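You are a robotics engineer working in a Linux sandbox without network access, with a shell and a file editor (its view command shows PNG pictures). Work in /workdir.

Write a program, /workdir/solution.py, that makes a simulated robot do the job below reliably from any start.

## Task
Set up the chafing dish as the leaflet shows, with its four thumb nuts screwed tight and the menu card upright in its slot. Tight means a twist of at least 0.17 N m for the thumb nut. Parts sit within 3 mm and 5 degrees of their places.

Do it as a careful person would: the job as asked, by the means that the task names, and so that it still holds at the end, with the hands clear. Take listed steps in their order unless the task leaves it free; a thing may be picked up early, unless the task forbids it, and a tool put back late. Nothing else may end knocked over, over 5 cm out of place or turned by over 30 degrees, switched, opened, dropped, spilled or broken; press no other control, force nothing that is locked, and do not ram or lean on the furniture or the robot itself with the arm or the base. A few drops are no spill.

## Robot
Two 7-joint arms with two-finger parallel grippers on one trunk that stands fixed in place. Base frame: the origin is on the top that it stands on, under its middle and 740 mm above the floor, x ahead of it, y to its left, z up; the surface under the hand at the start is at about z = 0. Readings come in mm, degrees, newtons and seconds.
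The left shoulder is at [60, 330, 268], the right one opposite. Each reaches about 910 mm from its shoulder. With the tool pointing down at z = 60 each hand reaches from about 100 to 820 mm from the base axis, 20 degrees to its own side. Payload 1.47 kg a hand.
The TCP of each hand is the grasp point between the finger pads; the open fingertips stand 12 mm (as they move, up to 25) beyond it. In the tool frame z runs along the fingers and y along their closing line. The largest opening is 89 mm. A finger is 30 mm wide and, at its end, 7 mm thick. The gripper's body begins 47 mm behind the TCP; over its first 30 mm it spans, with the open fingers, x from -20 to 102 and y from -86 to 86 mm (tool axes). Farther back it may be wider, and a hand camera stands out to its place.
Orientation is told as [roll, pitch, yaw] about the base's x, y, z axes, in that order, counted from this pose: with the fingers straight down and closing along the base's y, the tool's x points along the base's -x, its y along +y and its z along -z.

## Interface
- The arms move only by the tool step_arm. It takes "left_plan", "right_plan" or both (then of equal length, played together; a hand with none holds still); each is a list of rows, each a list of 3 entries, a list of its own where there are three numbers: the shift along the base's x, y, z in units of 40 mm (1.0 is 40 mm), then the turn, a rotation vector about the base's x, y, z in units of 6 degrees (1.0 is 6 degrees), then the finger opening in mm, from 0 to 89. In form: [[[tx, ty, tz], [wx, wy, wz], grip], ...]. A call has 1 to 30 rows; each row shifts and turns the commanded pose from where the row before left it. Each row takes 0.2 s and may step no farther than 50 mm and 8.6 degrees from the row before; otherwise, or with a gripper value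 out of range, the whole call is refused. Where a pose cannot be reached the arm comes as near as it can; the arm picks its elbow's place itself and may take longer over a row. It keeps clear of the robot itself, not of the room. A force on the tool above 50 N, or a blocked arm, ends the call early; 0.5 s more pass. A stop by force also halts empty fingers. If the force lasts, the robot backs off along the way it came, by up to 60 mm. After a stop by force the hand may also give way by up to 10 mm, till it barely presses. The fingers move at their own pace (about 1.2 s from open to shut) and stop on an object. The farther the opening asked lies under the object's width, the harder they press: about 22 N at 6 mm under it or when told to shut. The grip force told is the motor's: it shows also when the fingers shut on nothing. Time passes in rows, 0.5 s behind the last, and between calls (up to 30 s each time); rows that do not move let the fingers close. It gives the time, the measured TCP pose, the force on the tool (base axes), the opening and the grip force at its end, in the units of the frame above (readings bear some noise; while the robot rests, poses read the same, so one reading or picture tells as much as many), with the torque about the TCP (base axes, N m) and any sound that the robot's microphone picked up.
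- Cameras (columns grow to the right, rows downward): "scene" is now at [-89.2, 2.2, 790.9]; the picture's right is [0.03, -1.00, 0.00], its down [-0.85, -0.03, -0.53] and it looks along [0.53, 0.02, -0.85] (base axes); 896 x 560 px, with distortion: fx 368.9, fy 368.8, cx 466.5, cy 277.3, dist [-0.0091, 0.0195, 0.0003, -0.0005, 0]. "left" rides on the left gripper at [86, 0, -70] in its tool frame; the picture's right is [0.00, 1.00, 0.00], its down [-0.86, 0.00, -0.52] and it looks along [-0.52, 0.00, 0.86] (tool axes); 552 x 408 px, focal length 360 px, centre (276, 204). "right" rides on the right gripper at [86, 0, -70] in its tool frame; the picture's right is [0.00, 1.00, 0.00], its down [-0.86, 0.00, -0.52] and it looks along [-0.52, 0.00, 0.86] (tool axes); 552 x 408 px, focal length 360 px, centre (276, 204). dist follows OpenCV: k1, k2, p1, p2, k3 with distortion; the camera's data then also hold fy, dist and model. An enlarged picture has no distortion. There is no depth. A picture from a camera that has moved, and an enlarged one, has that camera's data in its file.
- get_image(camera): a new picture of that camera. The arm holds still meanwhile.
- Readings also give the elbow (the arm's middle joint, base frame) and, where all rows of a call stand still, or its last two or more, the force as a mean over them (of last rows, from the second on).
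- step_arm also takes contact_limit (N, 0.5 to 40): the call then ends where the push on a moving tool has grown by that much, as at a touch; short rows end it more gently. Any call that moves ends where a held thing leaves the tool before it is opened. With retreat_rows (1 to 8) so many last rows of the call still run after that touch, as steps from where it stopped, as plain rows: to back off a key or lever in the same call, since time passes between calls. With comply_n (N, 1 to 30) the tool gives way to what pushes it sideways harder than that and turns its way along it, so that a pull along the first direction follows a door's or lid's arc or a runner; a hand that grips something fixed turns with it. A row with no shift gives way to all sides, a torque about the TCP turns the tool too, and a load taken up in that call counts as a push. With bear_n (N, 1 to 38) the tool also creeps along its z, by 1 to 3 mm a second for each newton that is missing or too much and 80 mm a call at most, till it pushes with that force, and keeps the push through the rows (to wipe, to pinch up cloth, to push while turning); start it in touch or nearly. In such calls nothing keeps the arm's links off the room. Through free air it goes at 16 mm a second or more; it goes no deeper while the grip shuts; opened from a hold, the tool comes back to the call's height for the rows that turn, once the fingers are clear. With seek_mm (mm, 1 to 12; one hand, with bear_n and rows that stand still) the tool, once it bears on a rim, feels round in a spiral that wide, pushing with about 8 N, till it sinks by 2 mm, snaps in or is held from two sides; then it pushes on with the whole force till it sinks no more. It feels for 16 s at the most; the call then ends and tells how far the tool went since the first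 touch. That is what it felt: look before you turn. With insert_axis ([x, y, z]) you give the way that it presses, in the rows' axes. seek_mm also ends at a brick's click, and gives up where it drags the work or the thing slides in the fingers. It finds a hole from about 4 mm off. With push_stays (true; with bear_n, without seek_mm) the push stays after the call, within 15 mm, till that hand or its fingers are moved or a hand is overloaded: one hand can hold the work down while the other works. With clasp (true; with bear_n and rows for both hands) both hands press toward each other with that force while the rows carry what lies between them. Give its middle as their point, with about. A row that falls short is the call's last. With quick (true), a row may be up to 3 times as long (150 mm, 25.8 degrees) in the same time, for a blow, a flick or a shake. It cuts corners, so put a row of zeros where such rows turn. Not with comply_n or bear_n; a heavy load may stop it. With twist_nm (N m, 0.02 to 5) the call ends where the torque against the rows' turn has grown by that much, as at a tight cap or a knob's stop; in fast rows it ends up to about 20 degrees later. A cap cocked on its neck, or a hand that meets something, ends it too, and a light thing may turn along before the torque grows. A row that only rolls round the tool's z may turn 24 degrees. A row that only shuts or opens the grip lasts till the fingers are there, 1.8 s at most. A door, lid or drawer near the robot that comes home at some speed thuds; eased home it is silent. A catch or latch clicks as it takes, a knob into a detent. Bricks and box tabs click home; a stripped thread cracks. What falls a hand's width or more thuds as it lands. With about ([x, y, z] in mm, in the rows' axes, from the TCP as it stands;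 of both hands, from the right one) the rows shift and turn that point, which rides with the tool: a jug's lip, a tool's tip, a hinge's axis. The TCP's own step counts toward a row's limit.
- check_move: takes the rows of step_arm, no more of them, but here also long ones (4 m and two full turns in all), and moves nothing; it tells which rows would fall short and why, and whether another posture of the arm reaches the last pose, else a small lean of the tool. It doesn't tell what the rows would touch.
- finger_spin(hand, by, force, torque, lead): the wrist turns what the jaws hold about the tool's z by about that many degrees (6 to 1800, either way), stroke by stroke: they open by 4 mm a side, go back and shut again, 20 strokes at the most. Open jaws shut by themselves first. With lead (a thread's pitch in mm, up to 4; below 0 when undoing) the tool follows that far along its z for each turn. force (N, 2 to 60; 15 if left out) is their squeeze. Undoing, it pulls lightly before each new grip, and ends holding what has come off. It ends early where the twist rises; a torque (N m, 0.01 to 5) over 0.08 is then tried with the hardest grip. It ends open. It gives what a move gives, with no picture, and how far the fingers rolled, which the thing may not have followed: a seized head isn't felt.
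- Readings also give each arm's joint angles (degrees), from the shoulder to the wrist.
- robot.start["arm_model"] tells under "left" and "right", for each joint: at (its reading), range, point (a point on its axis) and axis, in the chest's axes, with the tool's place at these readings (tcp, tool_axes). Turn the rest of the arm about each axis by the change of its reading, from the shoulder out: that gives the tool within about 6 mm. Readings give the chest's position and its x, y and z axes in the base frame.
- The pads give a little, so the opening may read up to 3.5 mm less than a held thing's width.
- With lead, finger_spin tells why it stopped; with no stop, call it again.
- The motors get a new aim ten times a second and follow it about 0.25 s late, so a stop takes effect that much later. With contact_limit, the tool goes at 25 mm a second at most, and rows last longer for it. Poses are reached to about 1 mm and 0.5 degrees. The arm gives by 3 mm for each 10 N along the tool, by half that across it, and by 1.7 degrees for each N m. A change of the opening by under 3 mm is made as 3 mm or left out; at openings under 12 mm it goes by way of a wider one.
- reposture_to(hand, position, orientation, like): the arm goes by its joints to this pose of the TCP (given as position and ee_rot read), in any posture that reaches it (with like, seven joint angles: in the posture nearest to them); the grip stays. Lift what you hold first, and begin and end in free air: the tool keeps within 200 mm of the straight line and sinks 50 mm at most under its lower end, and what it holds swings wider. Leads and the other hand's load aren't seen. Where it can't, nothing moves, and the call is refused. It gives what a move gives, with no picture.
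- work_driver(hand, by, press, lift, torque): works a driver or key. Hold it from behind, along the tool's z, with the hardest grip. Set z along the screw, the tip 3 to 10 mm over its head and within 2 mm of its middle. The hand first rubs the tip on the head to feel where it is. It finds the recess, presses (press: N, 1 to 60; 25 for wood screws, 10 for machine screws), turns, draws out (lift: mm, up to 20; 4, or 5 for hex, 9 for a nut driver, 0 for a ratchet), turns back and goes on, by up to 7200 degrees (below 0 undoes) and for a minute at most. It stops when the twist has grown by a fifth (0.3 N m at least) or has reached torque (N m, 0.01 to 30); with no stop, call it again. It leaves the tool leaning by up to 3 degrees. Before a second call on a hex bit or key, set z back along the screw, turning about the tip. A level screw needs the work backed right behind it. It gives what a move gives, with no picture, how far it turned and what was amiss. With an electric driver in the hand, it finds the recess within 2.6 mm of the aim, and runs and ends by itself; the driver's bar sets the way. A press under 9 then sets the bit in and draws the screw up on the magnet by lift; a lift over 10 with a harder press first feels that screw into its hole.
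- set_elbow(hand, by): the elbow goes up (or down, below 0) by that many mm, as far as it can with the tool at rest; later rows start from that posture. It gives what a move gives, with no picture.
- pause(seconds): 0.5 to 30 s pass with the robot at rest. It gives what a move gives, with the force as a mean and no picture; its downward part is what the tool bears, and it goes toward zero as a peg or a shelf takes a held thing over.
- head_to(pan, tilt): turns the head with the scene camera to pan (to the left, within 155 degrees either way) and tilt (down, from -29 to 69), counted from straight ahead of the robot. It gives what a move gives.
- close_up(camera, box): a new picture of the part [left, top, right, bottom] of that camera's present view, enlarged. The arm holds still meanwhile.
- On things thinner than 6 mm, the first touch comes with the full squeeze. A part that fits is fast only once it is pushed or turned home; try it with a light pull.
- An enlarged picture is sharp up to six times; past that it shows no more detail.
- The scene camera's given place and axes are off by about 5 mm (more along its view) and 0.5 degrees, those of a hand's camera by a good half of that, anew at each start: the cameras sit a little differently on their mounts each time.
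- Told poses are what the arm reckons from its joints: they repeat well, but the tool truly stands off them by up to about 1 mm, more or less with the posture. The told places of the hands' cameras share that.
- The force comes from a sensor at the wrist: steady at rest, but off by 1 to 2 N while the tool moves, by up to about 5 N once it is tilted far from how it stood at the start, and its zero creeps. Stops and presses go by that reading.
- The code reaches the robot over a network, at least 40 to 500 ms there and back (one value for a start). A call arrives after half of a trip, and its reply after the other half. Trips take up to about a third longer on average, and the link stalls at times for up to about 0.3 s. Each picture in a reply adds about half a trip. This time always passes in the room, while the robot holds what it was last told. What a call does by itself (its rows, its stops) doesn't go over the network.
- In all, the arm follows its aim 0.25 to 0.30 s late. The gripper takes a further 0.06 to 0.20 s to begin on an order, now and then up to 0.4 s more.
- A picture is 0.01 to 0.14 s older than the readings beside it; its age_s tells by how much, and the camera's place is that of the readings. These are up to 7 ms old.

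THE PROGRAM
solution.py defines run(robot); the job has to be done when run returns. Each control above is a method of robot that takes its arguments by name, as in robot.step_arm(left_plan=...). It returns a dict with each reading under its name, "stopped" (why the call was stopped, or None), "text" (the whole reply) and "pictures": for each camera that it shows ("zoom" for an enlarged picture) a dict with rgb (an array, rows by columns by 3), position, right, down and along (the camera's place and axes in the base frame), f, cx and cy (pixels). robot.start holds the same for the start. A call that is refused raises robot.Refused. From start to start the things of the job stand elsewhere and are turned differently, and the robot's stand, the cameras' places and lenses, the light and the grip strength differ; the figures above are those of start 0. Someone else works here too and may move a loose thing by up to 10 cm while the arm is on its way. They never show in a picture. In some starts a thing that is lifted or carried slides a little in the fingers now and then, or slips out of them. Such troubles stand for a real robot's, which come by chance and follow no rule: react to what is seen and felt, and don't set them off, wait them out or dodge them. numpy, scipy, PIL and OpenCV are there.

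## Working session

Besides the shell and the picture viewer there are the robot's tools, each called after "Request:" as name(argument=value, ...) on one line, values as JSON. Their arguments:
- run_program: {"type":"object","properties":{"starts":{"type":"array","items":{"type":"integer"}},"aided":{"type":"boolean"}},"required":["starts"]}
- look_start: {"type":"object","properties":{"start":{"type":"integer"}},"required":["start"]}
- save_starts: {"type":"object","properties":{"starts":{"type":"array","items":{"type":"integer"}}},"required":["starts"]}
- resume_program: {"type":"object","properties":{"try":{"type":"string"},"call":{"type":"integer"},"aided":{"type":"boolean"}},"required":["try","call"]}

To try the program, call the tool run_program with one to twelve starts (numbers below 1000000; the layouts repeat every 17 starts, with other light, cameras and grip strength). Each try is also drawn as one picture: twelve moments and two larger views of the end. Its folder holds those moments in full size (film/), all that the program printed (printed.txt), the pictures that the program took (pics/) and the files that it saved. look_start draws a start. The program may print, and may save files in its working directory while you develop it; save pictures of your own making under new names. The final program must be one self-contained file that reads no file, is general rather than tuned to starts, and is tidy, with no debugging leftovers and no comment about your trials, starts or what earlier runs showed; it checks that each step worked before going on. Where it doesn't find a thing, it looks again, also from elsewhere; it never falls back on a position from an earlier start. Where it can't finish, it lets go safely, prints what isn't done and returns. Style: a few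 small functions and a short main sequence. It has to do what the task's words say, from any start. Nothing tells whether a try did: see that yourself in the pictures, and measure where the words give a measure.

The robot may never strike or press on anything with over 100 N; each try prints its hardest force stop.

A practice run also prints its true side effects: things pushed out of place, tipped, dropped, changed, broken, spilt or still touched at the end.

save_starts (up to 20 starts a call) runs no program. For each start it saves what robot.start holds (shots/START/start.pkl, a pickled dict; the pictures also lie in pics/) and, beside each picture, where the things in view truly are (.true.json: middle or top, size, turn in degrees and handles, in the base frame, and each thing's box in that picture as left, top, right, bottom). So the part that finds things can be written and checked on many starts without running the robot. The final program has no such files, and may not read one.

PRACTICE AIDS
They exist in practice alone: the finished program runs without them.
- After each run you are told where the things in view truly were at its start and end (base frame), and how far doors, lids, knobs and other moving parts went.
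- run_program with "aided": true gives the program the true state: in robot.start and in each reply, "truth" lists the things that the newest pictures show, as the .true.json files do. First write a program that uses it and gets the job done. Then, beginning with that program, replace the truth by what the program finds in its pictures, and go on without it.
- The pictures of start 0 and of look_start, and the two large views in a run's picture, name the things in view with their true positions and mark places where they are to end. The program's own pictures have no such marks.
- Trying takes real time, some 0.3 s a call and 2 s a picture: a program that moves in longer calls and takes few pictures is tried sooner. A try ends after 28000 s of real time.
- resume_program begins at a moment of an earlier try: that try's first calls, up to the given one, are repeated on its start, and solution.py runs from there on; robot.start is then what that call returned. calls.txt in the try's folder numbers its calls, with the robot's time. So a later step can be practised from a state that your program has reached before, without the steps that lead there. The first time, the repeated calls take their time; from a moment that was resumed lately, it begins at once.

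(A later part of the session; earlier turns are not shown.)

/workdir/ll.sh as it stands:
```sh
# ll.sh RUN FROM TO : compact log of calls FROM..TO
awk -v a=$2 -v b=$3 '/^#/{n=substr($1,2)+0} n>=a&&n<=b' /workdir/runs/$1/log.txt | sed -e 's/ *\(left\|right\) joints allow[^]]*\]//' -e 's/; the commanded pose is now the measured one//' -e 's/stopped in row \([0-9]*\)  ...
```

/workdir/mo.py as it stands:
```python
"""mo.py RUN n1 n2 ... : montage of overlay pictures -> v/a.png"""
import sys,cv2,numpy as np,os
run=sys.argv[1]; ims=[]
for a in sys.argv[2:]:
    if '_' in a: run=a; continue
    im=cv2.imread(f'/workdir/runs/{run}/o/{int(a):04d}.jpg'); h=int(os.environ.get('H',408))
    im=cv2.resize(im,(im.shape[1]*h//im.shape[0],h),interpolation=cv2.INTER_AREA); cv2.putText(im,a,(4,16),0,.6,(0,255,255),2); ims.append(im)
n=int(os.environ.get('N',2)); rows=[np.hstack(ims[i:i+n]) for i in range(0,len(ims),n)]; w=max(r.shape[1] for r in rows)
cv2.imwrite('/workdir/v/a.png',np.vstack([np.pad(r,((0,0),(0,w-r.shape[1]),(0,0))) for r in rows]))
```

```bash
cd /workdir && W=230 sh ll.sh 025_start35 420 463
```

```text
#420 rep left [24 13 0 93 0 75 23]  -> t1134.7 [556.1 112.1 281.3] [-0.1 -0.5 178.9] F [1.0 0.4 -3.4] gap 3.9 26.2
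#421 pic left
 fit water pan 1 OK q0.65 n107 (557.9 108.2 81.0|0.0 0.0 88.6) d [ 2.5 -0.87 0. ] [-0. 0. -0.32] err[1.9 0.2 0. ] yaw0.6 tilt0
#422 pic left
 load food dish OK q0.73 n41 (556.4 160.1 210.9|-0.5 -0.3 -91.1) d [ 0.01 0. -0. ] [-0. 0.02 -0. ] err[0.7 1.3 1.9] yaw-0.1 tilt2
#423 l=3x[ 1.9 0.7 -42.1 0.3 -0.5 -0.3] g0 contact_limit=8  -> t1137.2 [557.2 113.9 239.0] [-0.7 0.5 179.0] F [0.6 0.2 -3.2] gap 3.9 26.2
#424 pic left
 fit water pan 1 OK q0.73 n143 (557.6 107.9 81.0|0.0 0.0 88.7) d [-0.36 -0.29 0. ] [-0. -0. 0.03] err[ 1.6 -0.1 0. ] yaw0.7 tilt0
#425 pic left
 load food dish OK q0.64 n42 (558.6 162.7 170.0|0.0 0.4 -91.3) d [-0.08 0.1 0.97] [ 0.09 0.44 -0.29] err[0.5 0.5 2. ] yaw-0.3 tilt2
#426 l=1x[ 0.3 -1.4 -13.7 -0.4 0.1 -0. ] g0 contact_limit=8  -> t1138.5 [557.5 112.3 225.6] [-0.4 0.5 178.5] F [0.6 0.4 -3.2] gap 3.9 26.7
#427 l=1x[-0.1 0.1 0. -0. 0. 0.3] g0  -> t1139.3 [557.5 112.5 225.5] [-0.2 0.5 179.0] F [0.6 0.3 -3.2] gap 3.9 26.2
#428 l=26x[ 0. 0. -76.1 0. 0. 0. ] g0 contact_limit=6  -> t1145.3 [557.6 112.0 155.9] [-0.8 0.3 179.0] F [0.9 0.3 -1.5] gap 3.9 26.2 STOP26 touch; the commanded pose now lies on the row's line as far along as the tool got
#429 l=1x[0 0 0 0 0 0] g13  -> t1146.2 [557.7 112.0 156.0] [-0.3 0.3 179.0] F [0.3 0.1 0.1] gap 12.7 0.2
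#430 l=4x[-0. -0.1 25. 0. 0. 0. ] g13  -> t1147.6 [557.4 112.3 180.4] [-0.3 0.3 179.0] F [0.6 0.4 0.1] gap 12.7 0.1
#431 l=4x[-0. -0.4 75. 0. 0. 0. ] g50  -> t1149.0 [557.3 111.9 255.4] [-0.3 0.3 179.0] F [0.6 0.3 -0.2] gap 49.9 0.1
#432 pic left
 fit water pan 1 OK q0.63 n149 (557.8 108.1 81.0|0.0 0.0 88.8) d [0.22 0.2 0. ] [ 0. -0. 0.09] err[1.8 0.1 0. ] yaw0.8 tilt0
 fit food dish 1 OK q0.67 n102 (558.8 161.2 84.5|-0.1 0.1 -90.8) d [-0.18 0.1 0.52] [0.13 0.1 0.41] err[ 0.8 1.1 -0.5] yaw0.2 tilt0
== DONE food dish call 432 t 1149.0
#433 rep left [26 -16 -45 105 -11 85 0]  -> t1150.9 [440.7 524.2 370.0] [0.3 1.6 -162.9] F [0.3 0.2 -0.1] gap 49.9 0.1
#434 pic scene
== PLAN food dish left 10 (49.0 -43.0 70.6|0.0 0.0 -90.0) [ -0. 4. 0. 122. -0. 54. 103.] 0.1
#435 rep left [0 4 0 122 0 54 103]  -> t1153.8 [532.9 331.8 170.6] [0.0 0.1 -76.6] F [0.3 0.4 0.1] gap 49.9 0.0
#436 l=1x[0 0 0 0 0 0] g70  -> t1155.0 [532.9 331.9 170.6] [0.1 0.0 -76.6] F [0.4 0.4 0.0] gap 69.9 0.0
#437 pic left
 fit food dish 1 OK q0.77 n76 (473.6 360.6 0.0|-0.0 0.0 13.7) d [-1.29 -1.9 0. ] [-0. 0. 0.08] err[-0.4 0.6 0. ] yaw0.7 tilt0
#438 l=4x[ -1.5 -1.5 -72. -0. 0.1 0.3] g18  -> t1156.4 [530.7 330.7 98.3] [0.0 0.1 -76.3] F [0.4 0.2 -0.1] gap 18.5 0.0
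#439 pic left
 fit food dish 1 OK q0.68 n54 (473.9 360.0 0.0|-0.0 0.0 13.3) d [ 0.33 -0.65 0. ] [-0. 0. -0.39] err[-0.1 -0. 0. ] yaw0.3 tilt0
#440 l=2x[ 0.8 -1.3 -27.7 -0.1 -0. -0.4] g18 contact_limit=6  -> t1158.4 [531.4 329.2 71.0] [0.0 0.0 -76.3] F [0.5 0.4 0.0] gap 18.5 0.2
#441 l=1x[0 0 0 0 0 0] g0  -> t1159.7 [531.3 329.2 71.2] [-0.4 0.0 -76.4] F [1.0 0.1 1.0] gap 3.9 26.2
#442 pic left
 fit food dish 1 OK q0.50 n30 (474.3 359.7 -0.0|0.0 -0.0 13.8) d [ 0.38 -0.24 -0. ] [ 0. -0. 0.44] err[ 0.3 -0.3 -0. ] yaw-0.2 tilt0
#443 l=3x[ 0. 0. 35. 0. 0. 0.] g0 contact_limit=30  -> t1161.8 [531.9 329.9 106.2] [0.1 -0.3 -76.3] F [0.5 0.4 -3.2] gap 3.9 26.4
#444 rep left [2 -12 -2 126 1 65 103]  -> t1163.1 [471.8 326.8 247.9] [0.0 -1.3 -76.5] F [0.5 0.0 -3.2] gap 3.9 26.5
#445 rep left [36 16 0 88 0 76 34]  -> t1165.2 [513.2 6.5 281.8] [-0.3 -0.6 178.8] F [1.1 0.3 -3.7] gap 3.9 26.4
#446 pic left
 fit water pan 1 FAIL q0.64 n11 (557.8 109.1 81.0|0.0 0.0 88.7) d [ 0.02 0.99 -0. ] [-0. 0. -0.03] err[1.8 1.1 0. ] yaw0.7 tilt0
 fit pan frame 1 OK q0.90 n28 (556.6 109.0 112.0|0.0 0.0 89.0) d [-1.2 0.91 0. ] [-0. 0. 0.25] err[0.6 1. 0. ] yaw0.0 tilt0
#447 pic left
 load food dish OK q0.73 n29 (563.9 53.0 220.2|6.8 -0.5 -91.3) d [ 7.37 -0.73 10.17] [-0.56 -7.4 -0.25] err[ 3.1 0.3 10. ] yaw-0.3 tilt2
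#448 l=3x[ -0.3 2.1 -46.2 0.6 6.8 0.3] g0 contact_limit=8  -> t1168.1 [512.1 8.5 235.9] [-0.8 -6.8 178.7] F [0.7 0.7 -3.1] gap 3.9 25.7
#449 pic left
 fit water pan 1 FAIL q0.69 n10 (556.1 108.4 81.0|0.0 0.0 88.8) d [-0.52 -0.54 0. ] [-0. 0. -0.2] err[0.1 0.4 0. ] yaw0.8 tilt0
 fit pan frame 1 OK q0.90 n26 (556.3 108.4 112.0|0.0 0.0 89.1) d [-0.26 -0.59 0. ] [-0. 0. 0.11] err[0.3 0.4 0. ] yaw0.1 tilt0
#450 pic left
 load food dish OK q0.77 n32 (558.8 54.5 172.4|3.7 -1.0 -91.6) d [ 2.79 -1.05 2.62] [-1.03 -3.03 -0.14] err[ 4.8 -0.9 14.3] yaw-0.6 tilt7
#451 l=2x[ 1.4 -0.8 -14.4 1.1 3.6 0.7] g0 contact_limit=8  -> t1169.4 [513.2 8.2 221.3] [-2.0 -10.6 -180.0] F [0.4 0.1 -3.0] gap 3.9 26.1
#452 l=1x[ 0.2 -0.4 0. -0. -0. -0.2] g0  -> t1170.4 [514.2 8.1 221.4] [-1.9 -10.4 179.4] F [0.8 0.2 -3.4] gap 3.9 26.4
#453 l=1x[-0.5 -0.2 0. 0. 0. 0. ] g0  -> t1171.2 [513.0 7.9 222.1] [-1.8 -10.4 179.5] F [0.4 0.1 -3.3] gap 3.9 26.1
#454 l=1x[ 0.2 -0.1 0. 0. 0. 0. ] g0  -> t1171.9 [513.5 8.2 222.0] [-1.9 -10.4 179.5] F [0.5 0.0 -3.1] gap 3.9 26.5
#455 l=1x[-0.1 -0.3 0. 0. 0. 0. ] g0  -> t1172.7 [513.3 6.9 222.1] [-1.9 -10.4 179.5] F [0.4 0.1 -3.1] gap 3.9 26.2
#456 l=26x[ 0. 0. -76.7 0. 0. 0. ] g0 contact_limit=6  -> t1175.7 [513.5 7.0 192.9] [-2.1 -10.4 179.5] F [1.0 0.1 -1.9] gap 3.9 26.1 STOP12 touch; the commanded pose now lies on the row's line as far along as the tool got
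#457 l=16x[ 0. 0. -47.7 0. 0. 0. ] g0 contact_limit=6  -> t1176.9 [513.5 7.1 192.6] [-2.1 -10.4 179.5] F [0.8 0.6 -2.3] gap 3.9 25.9 STOP3 touch; the commanded pose now lies on the row's line as far along as the tool got
#458 l=10x[0 0 0 0 0 0] g0 bear_n=8 seek_mm=3 insert_axis=[0 0 -1]  -> t1194.1 [513.6 7.1 190.0] [-2.2 -10.1 178.7] F [3.6 2.2 5.1] gap 3.9 25.6 the left tool went since the first touch: [-0.2 0.1 -2.7]
#459 l=16x[ 0. 0. -45.1 0. 0. 0. ] g0 contact_limit=6  -> t1195.3 [513.9 6.9 189.2] [-2.1 -10.3 179.1] F [0.8 0.5 -2.2] gap 3.9 26.2 STOP3 touch; the commanded pose now lies on the row's line as far along as the tool got
#460 l=6x[0 0 0 0 0 0] g0  -> t1197.0 [514.0 6.8 189.5] [-2.1 -10.3 179.1] F [0.9 0.5 -2.5] gap 3.9 25.7
== PRINT Trying again: the food dish doesn't go in
#461 l=11x[ 0. 0. 86.9 0. 0. 0. ] g0  -> t1199.8 [513.6 6.9 276.7] [-1.9 -10.2 179.2] F [0.3 -0.1 -3.5] gap 3.9 26.5
#462 l=6x[0 0 0 0 0 0] g0  -> t1201.5 [513.6 7.0 276.5] [-1.9 -10.3 179.2] F [0.4 0.0 -3.4] gap 3.9 26.0
== PRINT Trying again: the food dish can't be set down as it is held
#463 l=2x[ 0. 0. 10. 0. 0. 0.] g0  -> t1202.5 [513.6 6.9 286.4] [-1.9 -10.3 179.2] F [0.6 0.0 -3.4] gap 3.9 25.9
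```

```bash
cd /workdir && N=3 H=380 python mo.py 025_start35 442 447 450 025_start47 409 415 418
```

```text
(no output)
```

View /workdir/v/a.png

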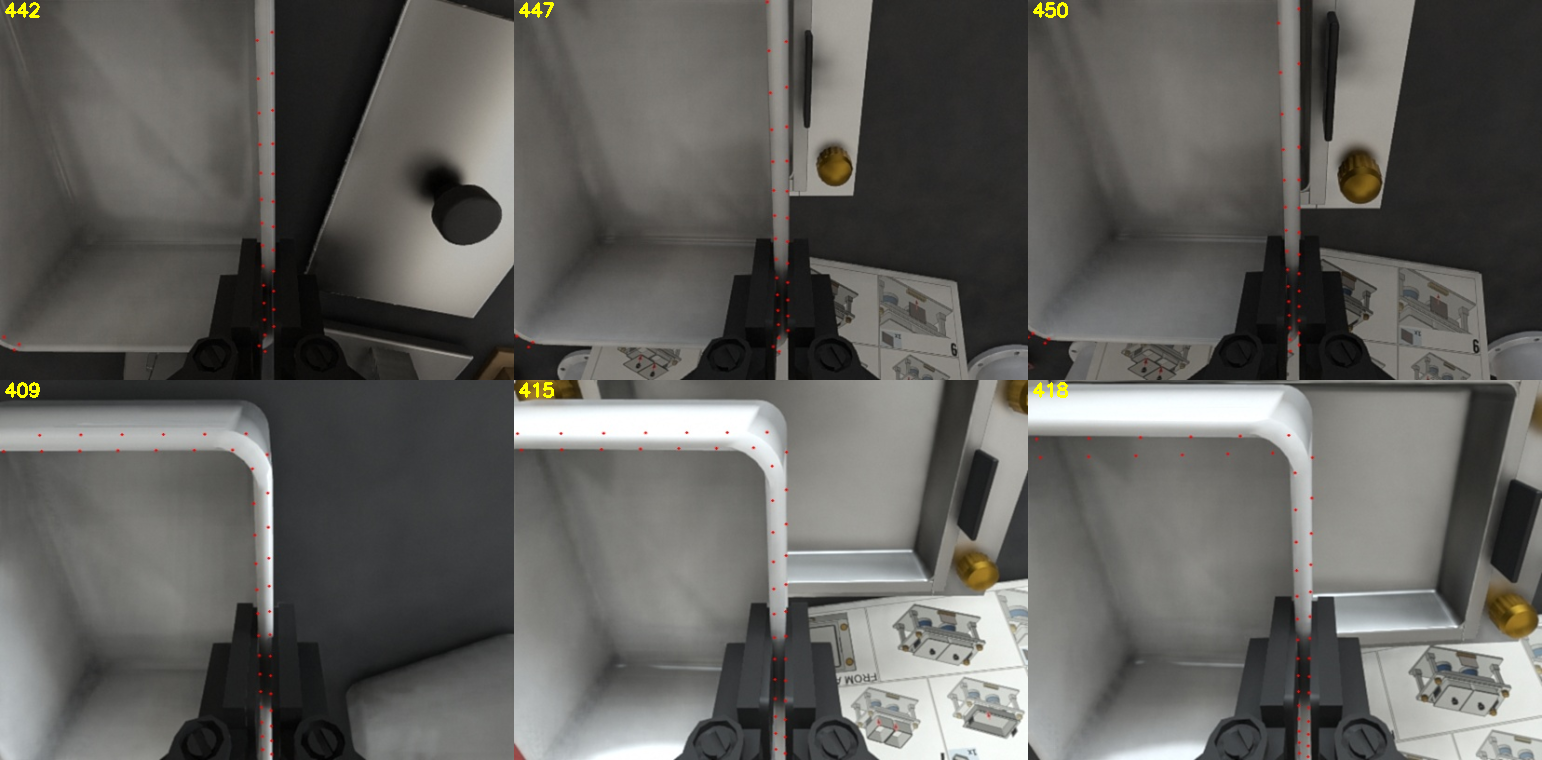

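```bash
cd /workdir && W=210 sh ll.sh 025_start40 114 198 | grep -v "^#[0-9]* pic" | head -90
```

```text
#114 rep left [26 -16 -45 105 -11 85 0]  -> t192.2 [441.3 524.5 370.5] [0.5 1.6 -162.7] F [1.0 0.6 0.0] gap 66.8 0.1
== SAVED leg at call 114
== PLAN leg left 23 (4.1 0.0 92.9|0.0 24.0 0.0) [ 26. 36. 0. 79. 16. 44. -37.] 1.1
#116 rep left [26 36 0 79 16 44 -37]  -> t195.6 [688.8 -16.0 197.1] [0.1 23.9 126.1] F [0.2 0.3 0.4] gap 66.8 0.1
#117 l=1x[0 0 0 0 0 0] g70  -> t197.0 [689.1 -15.5 198.0] [0.1 24.0 126.1] F [0.3 0.3 0.5] gap 69.9 0.0
 fit leg 1 OK q0.96 n68 (690.4 -20.0 5.0|-0.0 0.0 127.7) d [-1.04 -0.99 -0. ] [ 0. -0. 1.5] err[-0.6 -0. -0.5] yaw1.7 tilt0
#119 l=2x[ -1.2 -1.3 -33.1 0.1 -0.1 1.6] g30  -> t198.3 [688.1 -17.3 165.6] [0.1 24.0 127.9] F [0.0 0.1 0.7] gap 30.0 0.1
 fit leg 1 OK q0.89 n69 (690.4 -20.5 5.0|-0.0 0.0 127.8) d [ 0.04 -0.45 -0. ] [ 0. -0. 0.13] err[-0.6 -0.5 -0.5] yaw1.8 tilt0
#121 l=4x[ -0.2 0.1 -67.7 0.1 -0.1 -0.1] g30 contact_limit=6  -> t201.9 [688.0 -17.0 97.6] [0.1 23.9 127.9] F [0.1 0.3 0.5] gap 30.0 0.1
#122 l=1x[0 0 0 0 0 0] g0  -> t203.4 [687.9 -17.1 97.7] [-0.3 24.3 127.7] F [0.3 0.1 1.0] gap 16.0 27.3
 fit leg 1 OK q0.93 n67 (689.7 -19.9 5.0|-0.2 0.0 128.2) d [-0.73 0.6 -0. ] [ 0.15 -0.19 0.44] err[-0.5 -0. -0.5] yaw0.2 tilt0
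#124 l=3x[ 0. 0. 35. 0. 0. 0.] g0 contact_limit=30  -> t205.7 [688.1 -17.1 132.7] [-0.3 24.2 127.7] F [0.2 0.3 -0.5] gap 16.0 26.6
#125 rep left [26 28 2 84 16 47 -37]  -> t206.8 [659.8 -16.7 247.6] [0.8 25.2 125.1] F [-0.3 0.2 -0.1] gap 16.0 26.6
#126 rep left [38 50 0 58 5 48 -11]  -> t208.2 [667.8 -157.2 187.1] [0.1 24.2 133.1] F [-0.9 0.2 -0.2] gap 16.0 27.3
 fit burner tray 1 OK q0.89 n62 (530.5 -101.4 -0.0|-0.0 0.0 133.6) d [-1.06 0.13 0. ] [-0. -0. 0.] err[-0.5 0.2 -0. ] yaw0.6 tilt0
 load leg OK q0.93 n70 (669.7 -158.9 92.0|-0.1 0.5 133.7) d [ 0.39 1.15 -2.37] [-0.27 -0.62 0.27] err[-1.8 0.4 -2.5] yaw0.7 tilt0
#129 l=3x[ -0.4 -0.7 -40. 0.3 0.5 -0.1] g0 contact_limit=8  -> t211.0 [667.8 -156.7 147.4] [0.2 23.8 133.1] F [-0.1 0.2 0.0] gap 16.0 26.8
 fit burner tray 1 OK q0.95 n54 (530.1 -101.5 -0.0|-0.0 0.0 133.6) d [-0.41 -0.1 -0. ] [ 0. 0. -0.04] err[-0.9 0.1 -0. ] yaw0.6 tilt0
 load leg OK q0.87 n65 (673.7 -162.0 52.4|-0.8 3.2 133.7) d [ 4.62 -3.99 0.07] [-1.73 -2.7 0.05] err[ 0.7 -1.2 -2.2] yaw0.7 tilt1
#132 l=2x[ -1. -0.3 -13.1 1.8 2.8 -0.2] g0 contact_limit=8  -> t212.7 [666.1 -157.2 134.5] [1.2 20.6 133.6] F [0.2 0.2 -0.2] gap 16.0 26.2
#133 l=1x[0.4 0.2 0. 0. 0. 0. ] g0  -> t213.6 [667.5 -157.3 134.4] [1.2 20.6 133.6] F [0.1 0.2 -0.5] gap 16.0 27.1
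#134 l=1x[-0.3 0.3 0. 0. 0. 0. ] g0  -> t214.4 [667.3 -157.4 134.4] [1.2 20.6 133.5] F [0.2 0.2 -0.4] gap 16.0 27.1
#135 l=1x[-0.2 0.3 0. 0. 0. 0. ] g0  -> t215.3 [666.2 -156.2 134.1] [1.2 20.6 133.5] F [0.0 0.2 -0.6] gap 16.0 26.7
#136 l=1x[ 0.4 -0.3 0. 0. 0. 0. ] g0  -> t216.2 [666.9 -156.6 133.8] [1.2 20.6 133.5] F [0.2 0.4 -0.3] gap 16.0 26.5
#137 l=11x[ 0. 0. -30.5 0. 0. 0. ] g0 contact_limit=6  -> t218.1 [667.5 -157.5 126.3] [1.2 20.6 133.5] F [0.1 0.1 1.4] gap 16.0 26.5 STOP7 touch; the commanded pose now lies on the row's line as far along as th
#138 l=8x[ 0. 0. -23. 0. 0. 0.] g0 contact_limit=6  -> t219.6 [667.6 -157.5 126.2] [1.2 20.7 133.5] F [0.5 -0.1 1.3] gap 16.0 26.8 STOP4 touch; the commanded pose now lies on the row's line as far along as the 
#139 l=10x[0 0 0 0 0 0] g0 bear_n=8 seek_mm=3 insert_axis=[0 0 -1]  -> t236.9 [666.6 -155.0 125.4] [1.2 21.4 132.7] F [-0.9 -2.1 8.6] gap 16.0 26.7 the left tool went since the first touch: [-0.8 2.0 -1.0]
#140 l=8x[ 0. 0. -22.1 0. 0. 0. ] g0 contact_limit=6  -> t238.4 [667.9 -155.0 125.2] [1.3 21.5 133.1] F [0.2 0.7 1.3] gap 16.0 26.7 STOP4 touch; the commanded pose now lies on the row's line as far along as the
#141 l=6x[0 0 0 0 0 0] g0  -> t240.2 [667.8 -155.5 125.1] [1.4 21.6 133.1] F [0.3 0.5 0.5] gap 16.0 27.3
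== PRINT Trying again: the leg doesn't go in
#142 l=9x[ 0. 0. 64.1 0. 0. 0. ] g0  -> t242.8 [667.4 -155.3 189.1] [1.4 21.6 133.2] F [0.0 0.3 -0.4] gap 16.0 26.5
#143 rep left [38 55 0 47 5 58 -11]  -> t243.7 [668.0 -156.7 189.9] [1.2 20.3 133.0] F [0.1 0.3 -0.1] gap 16.0 27.4
 fit burner tray 1 OK q0.93 n67 (530.2 -101.6 -0.0|-0.0 0.0 133.6) d [ 0.13 -0.06 -0. ] [0. 0. 0.01] err[-0.8 -0. -0. ] yaw0.6 tilt0
 load leg OK q0.74 n70 (668.2 -157.2 94.2|-0.3 -2.1 133.4) d [-0.57 1.62 -0.39] [1.55 0.98 0.15] err[ 1.5 -2. -4.4] yaw0.4 tilt9
#146 l=3x[ -2.1 0.7 -42.3 -1.7 -1.2 0.2] g0 contact_limit=8  -> t246.7 [666.2 -155.5 147.7] [1.2 22.6 133.6] F [0.2 0.1 -0.1] gap 16.0 27.1
 fit burner tray 1 OK q0.92 n57 (530.0 -101.4 -0.0|-0.0 0.0 133.6) d [-0.2 0.15 -0. ] [ 0. 0. -0.03] err[-1. 0.1 -0. ] yaw0.6 tilt0
 load leg OK q0.77 n70 (669.1 -158.8 52.1|-0.3 0.2 134.0) d [-0.02 -0.02 -0. ] [ 0.04 -0.02 -0. ] err[ 1.7 -1.9 -3.4] yaw1.0 tilt7
#149 l=1x[ -0.5 -0.4 -13.1 -0. 0.4 -0.5] g0 contact_limit=8  -> t248.4 [665.2 -155.9 133.7] [1.6 22.3 133.2] F [0.2 0.3 -0.3] gap 16.0 26.9
#150 l=1x[0.4 0. 0. 0. 0. 0. ] g0  -> t249.3 [666.1 -155.7 134.1] [1.6 22.4 133.2] F [0.2 0.3 -0.3] gap 16.0 26.9
#151 l=11x[ 0. 0. -30.5 0. 0. 0. ] g0 contact_limit=6  -> t251.4 [666.7 -156.4 125.1] [1.6 22.3 133.2] F [0.1 0.5 0.9] gap 16.0 26.9 STOP7 touch; the commanded pose now lies on the row's line as far along as th
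#152 l=8x[ 0. 0. -21.5 0. 0. 0. ] g0 contact_limit=6  -> t252.7 [666.4 -156.1 125.1] [1.6 22.4 133.2] F [0.5 0.4 1.2] gap 16.0 26.5 STOP4 touch; the commanded pose now lies on the row's line as far along as the
#153 l=10x[0 0 0 0 0 0] g0 bear_n=8 seek_mm=3 insert_axis=[0 0 -1]  -> t270.0 [663.9 -156.3 123.7] [1.2 23.5 134.1] F [2.8 -1.1 7.2] gap 16.0 26.8 the left tool went since the first touch: [-2.5 0.3 -1.1]
#154 l=7x[ 0. 0. -20.2 0. 0. 0. ] g0 contact_limit=6  -> t271.3 [662.6 -154.6 124.1] [1.5 23.2 133.2] F [1.6 0.5 1.3] gap 16.0 27.3 STOP3 touch; the commanded pose now lies on the row's line as far along as the
#155 l=6x[0 0 0 0 0 0] g0  -> t273.2 [661.9 -154.6 124.6] [1.3 22.5 133.1] F [1.6 0.8 1.1] gap 16.0 26.9
== PRINT Trying again: the leg doesn't go in
#156 l=9x[ 0. 0. 65.5 0. 0. 0. ] g0  -> t275.6 [661.2 -154.6 190.2] [1.5 22.5 133.1] F [0.1 0.5 -0.2] gap 16.0 27.1
#157 rep left [37 52 0 53 6 53 -13]  -> t276.6 [667.6 -154.3 189.9] [1.5 22.4 133.2] F [0.1 0.3 -0.4] gap 16.0 27.0
 fit burner tray 1 OK q0.91 n65 (530.2 -101.4 -0.0|-0.0 -0.0 133.6) d [ 0.14 0.06 -0. ] [0. 0. 0.06] err[-0.9 0.2 -0. ] yaw0.6 tilt0
 load leg OK q0.75 n70 (668.5 -155.6 97.3|-0.4 -1.6 133.1) d [-1.34 2.15 3.04] [ 1.46 0.79 -0.42] err[ 1.3 -1.1 -3.2] yaw0.1 tilt7
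#160 l=3x[ -0.4 -0.7 -45.4 -1.5 -0.8 0.5] g0 contact_limit=8  -> t279.6 [667.2 -155.0 144.4] [2.2 23.9 133.9] F [-0.3 0.3 -0.1] gap 16.0 26.6
 fit burner tray 1 OK q0.92 n58 (530.1 -101.5 -0.0|-0.0 -0.0 133.7) d [-0.09 -0.09 -0. ] [0. 0. 0.04] err[-1. 0.1 -0. ] yaw0.7 tilt0
 load leg OK q0.73 n70 (669.1 -158.7 51.9|0.2 -0.1 133.5) d [ 0.02 0.02 -0. ] [-0.04 0.04 0. ] err[ 1.3 -1.6 -2.6] yaw0.5 tilt6
#163 l=1x[ -0.2 -0.1 -12.9 0.1 -0.2 0.2] g0 contact_limit=8  -> t281.2 [666.5 -155.4 131.1] [1.7 24.2 134.3] F [0.1 0.7 -0.2] gap 16.0 27.4
#164 l=11x[ 0. 0. -30.6 0. 0. 0. ] g0 contact_limit=6  -> t283.2 [667.5 -155.7 123.7] [1.8 24.2 134.3] F [-0.1 0.5 1.3] gap 16.0 27.5 STOP7 touch; the commanded pose now lies on the row's line as far along as t
#165 l=8x[ 0. 0. -23.2 0. 0. 0. ] g0 contact_limit=6  -> t284.8 [667.4 -155.7 123.7] [1.7 24.2 134.3] F [0.3 0.1 1.4] gap 16.0 26.8 STOP4 touch; the commanded pose now lies on the row's line as far along as the
#166 l=10x[0 0 0 0 0 0] g0 bear_n=8 seek_mm=3 insert_axis=[0 0 -1]  -> t302.2 [665.5 -155.4 122.4] [1.8 24.9 134.8] F [1.4 -2.5 8.2] gap 16.0 26.2 the left tool went since the first touch: [-1.8 0.4 -0.9]
#167 l=8x[ 0. 0. -22. 0. 0. 0.] g0 contact_limit=6  -> t303.6 [665.5 -155.2 122.4] [1.8 24.9 134.2] F [0.4 0.4 1.5] gap 16.0 26.5 STOP3 touch; the commanded pose now lies on the row's line as far along as the t
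#168 l=6x[0 0 0 0 0 0] g0  -> t305.5 [665.6 -155.2 122.4] [1.9 24.9 134.2] F [0.2 0.5 0.8] gap 16.0 27.0
== PRINT Trying again: the leg doesn't go in
#169 l=9x[ 0. 0. 64. 0. 0. 0.] g0  -> t308.0 [665.2 -155.4 186.0] [1.9 24.9 134.3] F [-0.1 0.6 -0.3] gap 16.0 27.6
#170 rep left [37 50 0 58 7 49 -13]  -> t308.9 [667.8 -153.5 186.4] [1.9 24.0 133.7] F [0.1 0.5 -0.4] gap 16.0 27.1
 fit burner tray 1 OK q0.89 n62 (530.4 -101.4 -0.0|-0.0 -0.0 133.6) d [ 0.3 0.04 -0. ] [ 0. 0. -0.08] err[-0.6 0.2 -0. ] yaw0.6 tilt0
 load leg OK q0.78 n70 (667.2 -155.0 93.1|0.5 -2.8 133.5) d [-2.87 2.08 -0.84] [1.66 2.31 0.05] err[ 0.6 -1.7 -4.5] yaw0.5 tilt9
#173 l=3x[ -3.8 -2.1 -41.2 -1.7 -2.3 0.1] g0 contact_limit=8  -> t311.7 [664.1 -155.8 145.0] [1.2 26.8 133.9] F [0.2 0.2 -0.2] gap 16.0 26.8
 fit burner tray 1 OK q0.91 n54 (529.7 -101.3 -0.0|-0.0 -0.0 133.7) d [-0.64 0.14 -0. ] [0. 0. 0.06] err[-1.3 0.3 -0. ] yaw0.7 tilt0
 load leg OK q0.74 n70 (667.4 -159.9 51.8|-0.2 0.0 134.0) d [-0.03 -0.02 0. ] [ 0.03 -0.05 -0. ] err[ 1.3 -1. -4.7] yaw0.0 tilt6
#176 l=1x[ -0.6 0.6 -12.8 -0.1 0.2 -0.3] g0 contact_limit=8  -> t313.4 [663.5 -155.2 132.6] [1.6 27.0 133.6] F [0.1 0.3 0.0] gap 16.0 26.9
#177 l=1x[-0. 0.2 0. 0. 0. 0. ] g0  -> t314.3 [663.6 -155.2 132.9] [1.5 27.0 133.6] F [0.1 0.4 0.0] gap 16.0 27.2
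#178 l=1x[-0.2 0.2 0. 0. 0. 0. ] g0  -> t315.2 [663.6 -155.2 132.9] [1.5 27.0 133.6] F [0.1 0.4 0.0] gap 16.0 26.9
#179 l=1x[-0.2 0.2 0. 0. 0. 0. ] g0  -> t316.1 [662.6 -155.1 132.7] [1.5 27.0 133.6] F [0.2 0.3 0.0] gap 16.0 27.4
#180 l=1x[0.4 0.1 0. 0. 0. 0. ] g0  -> t316.9 [662.6 -155.0 132.5] [1.5 27.0 133.6] F [0.1 0.3 -0.1] gap 16.0 26.8
#181 l=11x[ 0. 0. -31.3 0. 0. 0. ] g0 contact_limit=6  -> t319.1 [664.2 -155.2 122.4] [1.5 27.0 133.6] F [0.0 0.1 1.2] gap 16.0 26.7 STOP8 touch; the commanded pose now lies on the row's line as far along as th
#182 l=8x[ 0. 0. -21.2 0. 0. 0. ] g0 contact_limit=6  -> t320.5 [663.9 -155.2 122.3] [1.5 27.0 133.6] F [0.5 0.1 1.5] gap 16.0 26.9 STOP4 touch; the commanded pose now lies on the row's line as far along as the
#183 l=10x[0 0 0 0 0 0] g0 bear_n=8 seek_mm=3 insert_axis=[0 0 -1]  -> t338.0 [663.2 -153.7 121.5] [1.9 27.4 134.5] F [-1.4 -0.2 8.9] gap 16.0 26.7 the left tool went since the first touch: [-0.7 1.5 -0.8]
#184 l=7x[ 0. 0. -20.4 0. 0. 0. ] g0 contact_limit=6  -> t339.5 [664.7 -155.6 120.7] [1.6 27.8 133.5] F [0.5 0.0 1.5] gap 16.0 26.8 STOP4 touch; the commanded pose now lies on the row's line as far along as the
#185 l=6x[0 0 0 0 0 0] g0  -> t341.4 [664.6 -155.5 120.7] [1.7 27.9 133.5] F [0.0 0.0 1.0] gap 16.0 26.9
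== PRINT Trying again: the leg doesn't go in
#186 l=9x[ 0. 0. 66.4 0. 0. 0. ] g0  -> t343.9 [664.3 -155.0 187.1] [1.6 27.8 133.5] F [0.1 0.6 -0.1] gap 16.0 26.9
#187 rep left [37 47 0 64 8 43 -14]  -> t345.0 [666.0 -153.7 187.3] [1.7 26.7 134.0] F [0.1 0.4 -0.4] gap 16.0 27.0
 fit burner tray 1 OK q0.87 n59 (530.2 -101.3 -0.0|-0.0 -0.0 133.7) d [ 0.45 -0.04 -0. ] [ 0. 0. -0.01] err[-0.8 0.3 -0. ] yaw0.7 tilt0
 load leg OK q0.93 n70 (658.1 -149.7 97.2|1.5 -9.1 133.4) d [-10.57 8.46 3.07] [ 5.7 7.1 -0.35] err[-2.2 0.4 -4.1] yaw0.4 tilt10
#190 l=4x[ -2. 0.7 -44.9 -5.6 -7.3 0.1] g0 contact_limit=8  -> t348.0 [664.6 -152.8 142.9] [-0.5 35.8 132.8] F [0.2 0.7 0.0] gap 16.0 26.8
 fit burner tray 1 OK q0.87 n42 (530.0 -101.3 -0.0|-0.0 -0.0 133.6) d [-0.17 0.07 -0. ] [ 0. 0. -0.01] err[-1. 0.3 -0. ] yaw0.6 tilt0
 load leg OK q0.92 n70 (668.7 -157.2 52.5|-0.5 0.0 133.5) d [-0.02 -0.02 -0. ] [ 0.03 -0.03 -0. ] err[-0.6 0.5 -4. ] yaw0.5 tilt1
#193 l=1x[ -0.7 -0.1 -13.5 -0.3 0.3 0.1] g0 contact_limit=8  -> t349.7 [663.7 -152.7 129.7] [-0.1 36.1 133.0] F [0.0 0.3 0.1] gap 16.0 27.1
#194 l=11x[ 0. 0. -31.4 0. 0. 0. ] g0 contact_limit=6  -> t352.6 [663.7 -153.7 98.2] [0.5 36.0 133.3] F [0.4 -2.0 1.6] gap 16.0 26.7
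#195 l=1x[0 0 0 0 0 0] g25  -> t353.7 [663.9 -152.5 97.1] [0.1 35.6 133.1] F [0.0 0.2 0.8] gap 25.2 0.1
#196 l=4x[ 0. 0. 25. 0. 0. 0.] g25  -> t355.1 [663.4 -152.7 121.9] [0.1 35.6 133.1] F [0.2 0.4 0.7] gap 25.2 0.1
#197 l=4x[ 0.1 0.1 75. 0. 0. 0. ] g50  -> t356.8 [663.4 -152.9 197.4] [0.1 35.6 133.1] F [0.0 0.4 0.7] gap 50.1 0.1
 fit burner tray 1 OK q0.89 n72 (529.8 -101.4 -0.0|-0.0 -0.0 133.7) d [-0.24 -0.11 -0. ] [ 0. -0. 0.03] err[-1.3 0.2 -0. ] yaw0.7 tilt0
```

```bash
cd /workdir && W=200 sh ll.sh 025_start41 500 546 | grep -v "^#[0-9]* pic" | cut -c1-200
```

```text
#500 l=3x[ -0.4 -1.1 -42.4 1.1 -2.7 -0.1] g0 contact_limit=8  -> t1423.6 [479.0 -1.3 239.5] [-1.4 -2.8 45.6] F [0.1 0.0 -3.0] gap 4.0 24.3
 fit water pan 1 FAIL q0.48 n11 (522.8 -103.7 81.0|0.0 0.0 135.8) d [ 0.19 -0.16 0. ] [ 0. 0. -0.26] err[ 0.8 0.3 -0. ] yaw-0.2 tilt0
 fit pan frame 1 OK q0.77 n28 (522.8 -102.8 112.0|-0.0 -0.0 -43.9) d [0.14 0.74 0. ] [0. 0. 0.04] err[-0.2 0.2 -0. ] yaw0.1 tilt0
 load food dish OK q0.78 n29 (481.4 -69.0 173.2|3.5 0.2 135.5) d [-2.61 -2.27 4.07] [-2.29 1.98 -0.51] err[-1.3 -2.5 7.1] yaw-0.5 tilt3
#503 l=2x[ -0.2 -0.3 -14.3 2.6 -2.3 0.6] g0 contact_limit=8  -> t1426.0 [478.7 -1.8 225.5] [-1.5 -6.5 46.2] F [0.2 0.2 -3.3] gap 4.0 24.6
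#504 l=1x[ 0.1 0.2 0. -0. 0.2 0. ] g0  -> t1427.0 [478.7 -1.5 225.5] [-1.5 -6.5 46.2] F [0.3 0.2 -3.1] gap 4.0 24.1
#505 l=1x[ 0.1 -0. 0. -0. 0.2 0. ] g0  -> t1428.0 [479.6 -1.3 225.7] [-0.8 -6.4 46.1] F [0.3 0.1 -3.2] gap 4.0 24.3
#506 l=1x[-0.3 -0.1 -0.2 -0.2 0. -0. ] g0  -> t1429.2 [478.6 -1.1 225.1] [-0.8 -6.3 46.1] F [0.0 0.3 -3.3] gap 4.0 24.2
#507 l=1x[ 0.3 -0.5 0. 0. 0. 0. ] g0  -> t1430.3 [478.9 -1.5 225.0] [-0.9 -6.2 46.1] F [0.3 0.0 -3.2] gap 4.0 24.2
#508 l=26x[ 0. 0. -75.6 0. 0. 0. ] g0 contact_limit=6  -> t1433.7 [479.5 -2.4 195.4] [-1.5 -6.1 46.2] F [0.7 -0.1 -1.4] gap 4.0 23.9 STOP13 touch; the commanded pose now lies on the row's line as far 
#509 l=16x[ 0. 0. -46.6 0. 0. 0. ] g0 contact_limit=6  -> t1435.2 [479.4 -2.4 195.4] [-1.4 -6.3 46.1] F [-0.2 0.1 -1.0] gap 4.0 23.7 STOP3 touch; the commanded pose now lies on the row's line as far a
#510 l=10x[0 0 0 0 0 0] g0 bear_n=8 seek_mm=3 insert_axis=[0 0 -1]  -> t1445.8 [475.4 -2.6 155.5] [-1.7 0.8 46.9] F [0.5 0.4 -1.0] gap 4.0 23.7 the left tool went since the first touch: [-4.0 0.0 -39.
#511 l=5x[ 0. 0. -12.5 0. 0. 0. ] g0 contact_limit=6  -> t1447.2 [475.9 -3.0 155.6] [-1.8 0.8 46.9] F [0.6 -0.1 -2.2] gap 4.0 23.9 STOP3 touch; the commanded pose now lies on the row's line as far alo
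#512 l=1x[0 0 0 0 0 0] g13  -> t1448.6 [475.9 -2.9 155.8] [-1.8 0.8 46.9] F [0.4 0.1 -0.1] gap 12.7 0.1
#513 l=4x[-0.6 0.5 25. 0. 0. 0. ] g13  -> t1450.2 [475.6 -2.3 180.3] [-1.8 0.8 46.9] F [0.3 0.2 -0.1] gap 12.7 0.1
#514 l=4x[-1.7 1.6 75. 0. 0. 0. ] g50  -> t1451.9 [473.2 -0.6 255.3] [-1.6 0.6 46.9] F [0.3 0.1 -0.4] gap 50.0 0.0
 fit water pan 1 OK q0.86 n67 (525.1 -99.7 81.0|0.0 0.0 136.1) d [2.29 3.11 0. ] [ 0. 0. -0.06] err[ 3.1 3.3 -0. ] yaw-0.9 tilt0
 fit food dish 1 OK q0.65 n80 (487.9 -64.8 84.1|-0.0 0.0 137.1) d [ 1.01 -1.81 0.1 ] [-0.01 -0.05 1.02] err[ 6.9 4.2 -0.9] yaw0.1 tilt0
== DONE food dish call 515 t 1451.9
#516 rep left [26 -16 -45 105 -11 85 0]  -> t1455.2 [440.9 523.6 370.4] [0.3 1.4 -162.6] F [0.4 0.0 0.1] gap 50.0 0.0
== SAVED lid at call 516
== PLAN dish lid right 2 (0.0 0.0 38.9|0.0 0.0 165.0) [73. 26. 0. 98. 0. 57. 51.] 0.9
#518 rep right [73 26 0 98 0 57 51]  -> t1459.4 [231.8 222.1 139.2] [-0.1 0.1 -158.6] F [-0.9 -0.6 -0.4] gap 50.0 0.1
#519 r=1x[0 0 0 0 0 0] g70  -> t1461.6 [230.6 223.0 139.1] [-0.1 0.1 -158.6] F [-0.6 -0.5 -0.3] gap 69.9 0.0
 fit dish lid 1 OK q0.93 n92 (232.2 222.4 -0.0|-0.0 -0.0 36.4) d [ 2.04 -0.83 -0. ] [ 0. -0. -0.01] err[ 1.2 0.4 -0.5] yaw0.4 tilt0
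#521 r=4x[ 1.6 -0.6 -73.2 -0.1 0.1 -0. ] g38  -> t1463.7 [231.7 222.6 65.2] [0.1 0.0 -158.6] F [-0.6 -0.4 -0.3] gap 38.0 0.0
 fit dish lid 1 OK q0.86 n80 (231.6 222.2 -0.0|0.0 -0.0 36.4) d [-0.6 -0.13 0. ] [-0. 0. -0.01] err[ 0.6 0.2 -0.5] yaw0.4 tilt0
#523 r=2x[ -0.1 -0.4 -26.3 0.1 0. -0. ] g38 contact_limit=6  -> t1466.0 [231.8 222.1 39.1] [0.1 0.0 -158.6] F [-0.6 -0.5 -0.3] gap 38.0 0.0
#524 r=1x[0 0 0 0 0 0] g0  -> t1467.6 [231.8 222.2 39.4] [0.0 0.0 -158.6] F [-0.7 -0.5 0.1] gap 23.6 25.6
 fit dish lid 1 OK q0.78 n69 (231.7 222.0 0.0|0.1 -0.0 36.4) d [ 0.09 -0.27 0. ] [0.08 0.03 0.03] err[ 0.7 -0.1 -0.5] yaw0.4 tilt0
#526 r=3x[ 0. 0. 35. 0. 0. 0.] g0 contact_limit=30  -> t1470.3 [231.8 222.1 74.8] [0.0 0.0 -158.6] F [-0.6 -0.6 -1.8] gap 23.6 26.1
#527 rep right [70 19 2 101 -2 60 52]  -> t1471.6 [227.8 200.6 178.4] [0.4 0.5 -158.6] F [-0.8 0.0 -1.7] gap 23.6 26.1
#528 rep right [21 10 0 98 0 73 80]  -> t1474.4 [551.7 -140.0 270.5] [0.1 0.3 121.6] F [-0.5 -0.5 -1.4] gap 23.6 25.3
#529 rep right [21 13 0 98 0 70 80]  -> t1476.3 [563.9 -137.1 247.7] [0.1 0.3 121.6] F [-1.1 -0.3 -1.7] gap 23.6 26.1
 fit water pan 1 OK q0.72 n59 (525.5 -99.8 81.0|0.0 0.0 137.0) d [ 0.43 -0.07 0. ] [ 0. -0. 0.98] err[ 3.5 3.2 -0. ] yaw0.0 tilt0
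 load dish lid OK q0.83 n69 (563.0 -136.3 208.0|-0.2 -0.3 -43.2) d [-0.73 0.99 -0.28] [-0.11 0.03 0.16] err[-0.1 -0.2 -0.5] yaw-0.2 tilt0
#532 r=3x[ 1.6 0.1 -42. 0.4 0.1 0.7] g0 contact_limit=8  -> t1479.7 [565.6 -137.1 205.8] [0.0 -0.1 122.2] F [-0.8 -0.7 -1.5] gap 23.6 25.8
 fit water pan 1 OK q0.64 n57 (525.3 -100.1 81.0|0.0 0.0 136.9) d [-0.17 -0.33 -0. ] [ 0. 0. -0.16] err[ 3.3 2.9 -0. ] yaw-0.1 tilt0
 load dish lid OK q0.85 n69 (564.6 -136.0 166.1|0.0 0.0 -42.6) d [ 0.02 -0.02 0. ] [ 0.01 0. -0. ] err[-0.4 -0. -0.4] yaw0.4 tilt0
#535 r=1x[ -0.4 -0.3 -13.1 -0. -0. -0.1] g0 contact_limit=8  -> t1482.0 [564.7 -137.0 192.9] [0.0 -0.1 122.2] F [-0.8 -0.3 -1.8] gap 23.6 25.7
#536 r=1x[ 0.3 -0.2 0. 0. 0. 0. ] g0  -> t1483.0 [565.7 -137.2 192.5] [0.0 -0.1 122.2] F [-0.5 -0.6 -1.7] gap 23.6 26.0
#537 r=1x[-0.2 -0.1 0. 0. 0. 0. ] g0  -> t1484.0 [565.2 -137.1 192.5] [-0.1 -0.1 122.2] F [-0.5 -0.6 -1.6] gap 23.6 26.1
#538 r=6x[ 0. 0. -16.8 0. 0. 0. ] g0 contact_limit=6  -> t1486.0 [565.1 -137.2 184.8] [-0.5 -0.1 122.2] F [-1.2 -0.7 0.6] gap 23.6 25.6 STOP5 touch; the commanded pose now lies on the row's line as fa
#539 r=4x[ 0. 0. -9.1 0. 0. 0. ] g0 contact_limit=6  -> t1487.4 [565.5 -137.0 184.8] [-0.2 -0.4 122.2] F [-1.2 -1.0 0.6] gap 23.6 25.5 STOP4 touch; the commanded pose now lies on the row's line as far
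#540 r=10x[0 0 0 0 0 0] g0 bear_n=8 seek_mm=3 insert_axis=[0 0 -1]  -> t1504.8 [567.5 -134.0 183.0] [-0.3 -0.4 122.9] F [-3.1 1.2 6.3] gap 23.6 26.0 the right tool went since the first touch: [1.5 2.7
#541 r=3x[ 0. 0. -7.3 0. 0. 0. ] g0 contact_limit=6  -> t1506.3 [567.5 -135.0 182.7] [-0.3 -0.4 122.4] F [-1.8 -0.5 0.5] gap 23.6 25.8 STOP3 touch; the commanded pose now lies on the row's line as far
#542 r=1x[0 0 0 0 0 0] g33  -> t1507.8 [567.6 -136.0 182.6] [-0.3 -0.4 122.4] F [-0.8 -0.4 -0.5] gap 32.5 0.1
#543 r=4x[-0.1 -0.1 25. 0. 0. 0. ] g33  -> t1509.4 [567.3 -136.3 207.7] [-0.2 -0.4 121.9] F [-0.6 -0.5 -0.5] gap 32.5 0.0
#544 r=4x[-0.2 -0.1 75. 0. 0. 0. ] g50  -> t1510.9 [567.1 -136.2 282.3] [-0.2 -0.4 121.9] F [-0.8 -0.6 -0.9] gap 49.6 0.0
 fit water pan 1 OK q0.63 n115 (529.0 -100.8 81.0|0.0 0.0 136.4) d [ 3.62 -0.65 -0. ] [-0. 0. -0.44] err[ 5. 5.2 -0. ] yaw0.4 tilt0
 fit dish lid 1 FAIL q0.23 n92 (567.5 -137.1 140.0|0.0 0.0 -42.8) d [-0.07 0.2 0. ] [0. 0. 0.37] err[ 0.5 -3.1 -5.5] yaw4.2 tilt3
== PRINT Trying again: the dish lid is not where it should be
#546 rep right [26 -16 -45 105 -11 85 0]  -> t1514.0 [441.3 -523.7 370.9] [-0.3 1.5 162.6] F [-0.7 -0.5 -0.3] gap 49.6 0.1
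```

```bash
cd /workdir && W=330 sh ll.sh 025_start40 281 298 | grep -v "^#[0-9]* pic"; W=330 sh ll.sh 025_start41 226 238 | grep -v "^#[0-9]* pic"
```

```text
== PLAN pan frame right 65 (132.2 3.6 28.5|-0.0 24.0 90.0) [ 23. 47. -20. 74. 39. 46. -55.] 0.2
#282 rep right [23 47 -20 74 39 46 -55]  -> t465.8 [774.1 -165.6 128.4] [-0.1 24.0 -136.3] F [-0.6 -0.1 0.0] gap 50.1 0.0
#283 r=1x[0 0 0 0 0 0] g72  -> t467.1 [774.1 -165.9 128.4] [-0.1 24.1 -136.4] F [-0.5 0.0 0.0] gap 71.2 0.0
 fit pan frame 1 OK q0.79 n143 (871.1 -260.0 -0.0|0.0 0.0 133.6) d [ 3.26 -0.31 -0. ] [-0. -0. 0.03] err[ 1.1 0. -0. ] yaw0.6 tilt0
== LEANT
#285 r=4x[ 3.3 -0.7 -78.6 -0.1 0. -0.1] g56  -> t468.8 [777.3 -167.5 50.4] [-0.1 24.1 -136.4] F [-0.1 0.0 0.4] gap 55.2 0.1 the right upper arm leant on something up to 7 N
 fit pan frame 1 OK q0.93 n84 (870.7 -260.0 -0.0|0.0 0.0 133.6) d [-0.46 -0.03 -0. ] [-0. -0. -0.02] err[ 0.7 -0. -0. ] yaw0.6 tilt0
== LEANT
#287 r=2x[ -0.3 0.9 -21.9 -0.1 0. -0.1] g56 contact_limit=6  -> t470.6 [776.9 -166.3 29.2] [0.3 23.9 -136.7] F [-0.6 -0.3 0.2] gap 55.2 0.0 the right upper arm leant on something up to 19 N
== LEANT
#288 r=1x[0 0 0 0 0 0] g0  -> t472.6 [776.9 -165.8 28.6] [0.1 23.9 -136.4] F [-1.4 -0.1 1.0] gap 40.8 26.8 the right upper arm leant on something up to 20 N
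 fit pan frame 1 OK q0.82 n74 (870.6 -259.8 0.1|0.0 0.0 133.6) d [-0.1 0.22 0.07] [-0.03 -0.02 0.09] err[0.6 0.2 0.1] yaw-0.4 tilt0
== LEANT
#290 r=3x[ 0. 0. 35. 0. 0. 0.] g0 contact_limit=30  -> t475.1 [776.6 -166.1 62.4] [0.0 23.9 -136.5] F [-0.4 -0.2 -3.6] gap 41.2 26.5 the right upper arm leant on something up to 19 N
#291 rep right [20 49 -14 75 38 42 -57]  -> t476.3 [774.5 -159.0 94.1] [-1.3 24.9 -135.9] F [-0.2 -0.1 -3.3] gap 41.2 26.8
#292 rep right [20 43 -9 81 -7 40 -25]  -> t478.9 [759.2 -201.8 114.8] [18.4 8.9 -134.4] F [0.0 0.0 -3.6] gap 41.2 26.2
#293 rep right [20 36 -5 87 -53 38 7]  -> t480.8 [769.2 -210.8 173.3] [43.4 6.4 -129.8] F [-0.7 -0.4 -3.4] gap 41.2 27.0
#294 rep right [19 30 0 94 -99 36 39]  -> t482.5 [776.5 -166.5 247.3] [67.1 11.0 -114.0] F [0.0 -0.1 -3.1] gap 41.6 27.1
#295 rep right [65 3 0 129 -77 71 51]  -> t484.4 [438.9 -7.2 247.4] [67.3 11.1 -113.9] F [-0.3 0.3 -3.3] gap 41.6 27.2
#296 rep right [60 0 4 129 -77 74 51]  -> t485.4 [442.9 -19.6 277.4] [69.3 13.1 -115.7] F [-0.6 0.3 -3.4] gap 41.6 26.9
#297 rep right [50 -6 2 133 -37 53 23]  -> t487.2 [402.6 -38.6 202.4] [31.0 6.4 -125.7] F [-1.0 0.0 0.4] gap 16.4 1.7 stopped (right hand): the held thing left the tool
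#298 r=6x[0 0 0 0 0 0] g0  -> t489.9 [402.4 -37.4 200.5] [31.1 6.3 -125.7] F [-0.3 0.1 0.5] gap 0.0 22.4
== PRINT Trying again: the pan frame has slipped
== PLAN pan frame right 67 (132.2 3.6 28.5|-0.0 24.0 90.0) [ 18. 44. -20. 77. 41. 48. -66.] 0.2
#227 rep right [20 15 -31 91 16 67 -34]  -> t394.4 [645.2 -374.7 303.7] [-1.0 12.0 -160.9] F [-0.7 -0.3 -0.8] gap 88.7 0.2
#228 rep right [18 44 -20 77 41 48 -66]  -> t396.0 [769.1 -228.5 128.6] [0.0 23.8 -132.7] F [-0.6 -0.1 -0.4] gap 88.7 0.0
#229 r=1x[0 0 0 0 0 0] g72  -> t397.4 [769.1 -228.0 128.3] [0.1 24.0 -132.7] F [-0.5 -0.2 -0.4] gap 70.9 0.0
 fit pan frame 1 OK q0.72 n113 (874.1 -317.4 -0.0|-0.0 0.0 137.2) d [ 5.82 -1.96 -0. ] [-0. -0. -0.1] err[ 0.1 -0.4 -0. ] yaw0.2 tilt0
== LEANT
#231 r=4x[ 5.5 -2.2 -78.5 0.1 0.1 -0. ] g56  -> t399.6 [774.7 -230.6 50.3] [0.1 24.0 -132.7] F [-0.2 -0.2 0.0] gap 56.0 0.1 the right upper arm leant on something up to 9 N
 fit pan frame 1 OK q0.89 n88 (874.3 -316.9 -0.0|0.0 0.0 137.3) d [0.18 0.42 0. ] [-0. 0. 0.01] err[ 0.3 0.1 -0. ] yaw0.3 tilt0
== LEANT
#233 r=2x[ 0. 0.8 -21.8 0.1 0.1 -0. ] g56 contact_limit=6  -> t401.8 [774.4 -229.4 29.7] [0.1 24.1 -132.7] F [-0.6 0.0 -0.4] gap 56.0 0.0 the right upper arm leant on something up to 22 N
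== LEANT
#234 r=1x[0 0 0 0 0 0] g0  -> t403.9 [774.6 -229.5 29.5] [0.0 24.0 -132.9] F [-0.7 0.0 -0.4] gap 40.9 25.8 the right upper arm leant on something up to 24 N
 fit pan frame 1 OK q0.82 n74 (874.3 -316.8 0.0|0.0 0.0 137.1) d [-0.01 0.14 0.01] [-0. -0. -0.1] err[0.3 0.2 0. ] yaw0.1 tilt0
== LEANT
#236 r=3x[ 0. 0. 35. 0. 0. 0.] g0 contact_limit=30  -> t407.4 [774.3 -229.1 63.6] [-0.2 24.0 -132.9] F [-0.8 -0.1 -4.4] gap 40.9 25.3 the right upper arm leant on something up to 23 N
#237 rep right [14 48 -14 76 41 45 -68]  -> t408.6 [774.6 -219.7 98.4] [-0.1 25.3 -131.8] F [-0.8 -0.2 -1.0] gap 37.6 1.6
#238 r=6x[0 0 0 0 0 0] g0  -> t409.2 [774.3 -220.2 96.7] [-0.9 25.4 -132.1] F [-0.7 -0.4 -0.6] gap 0.0 0.9 STOP1 the held thing left the tool
== PRINT Trying again: the pan frame has slipped
```

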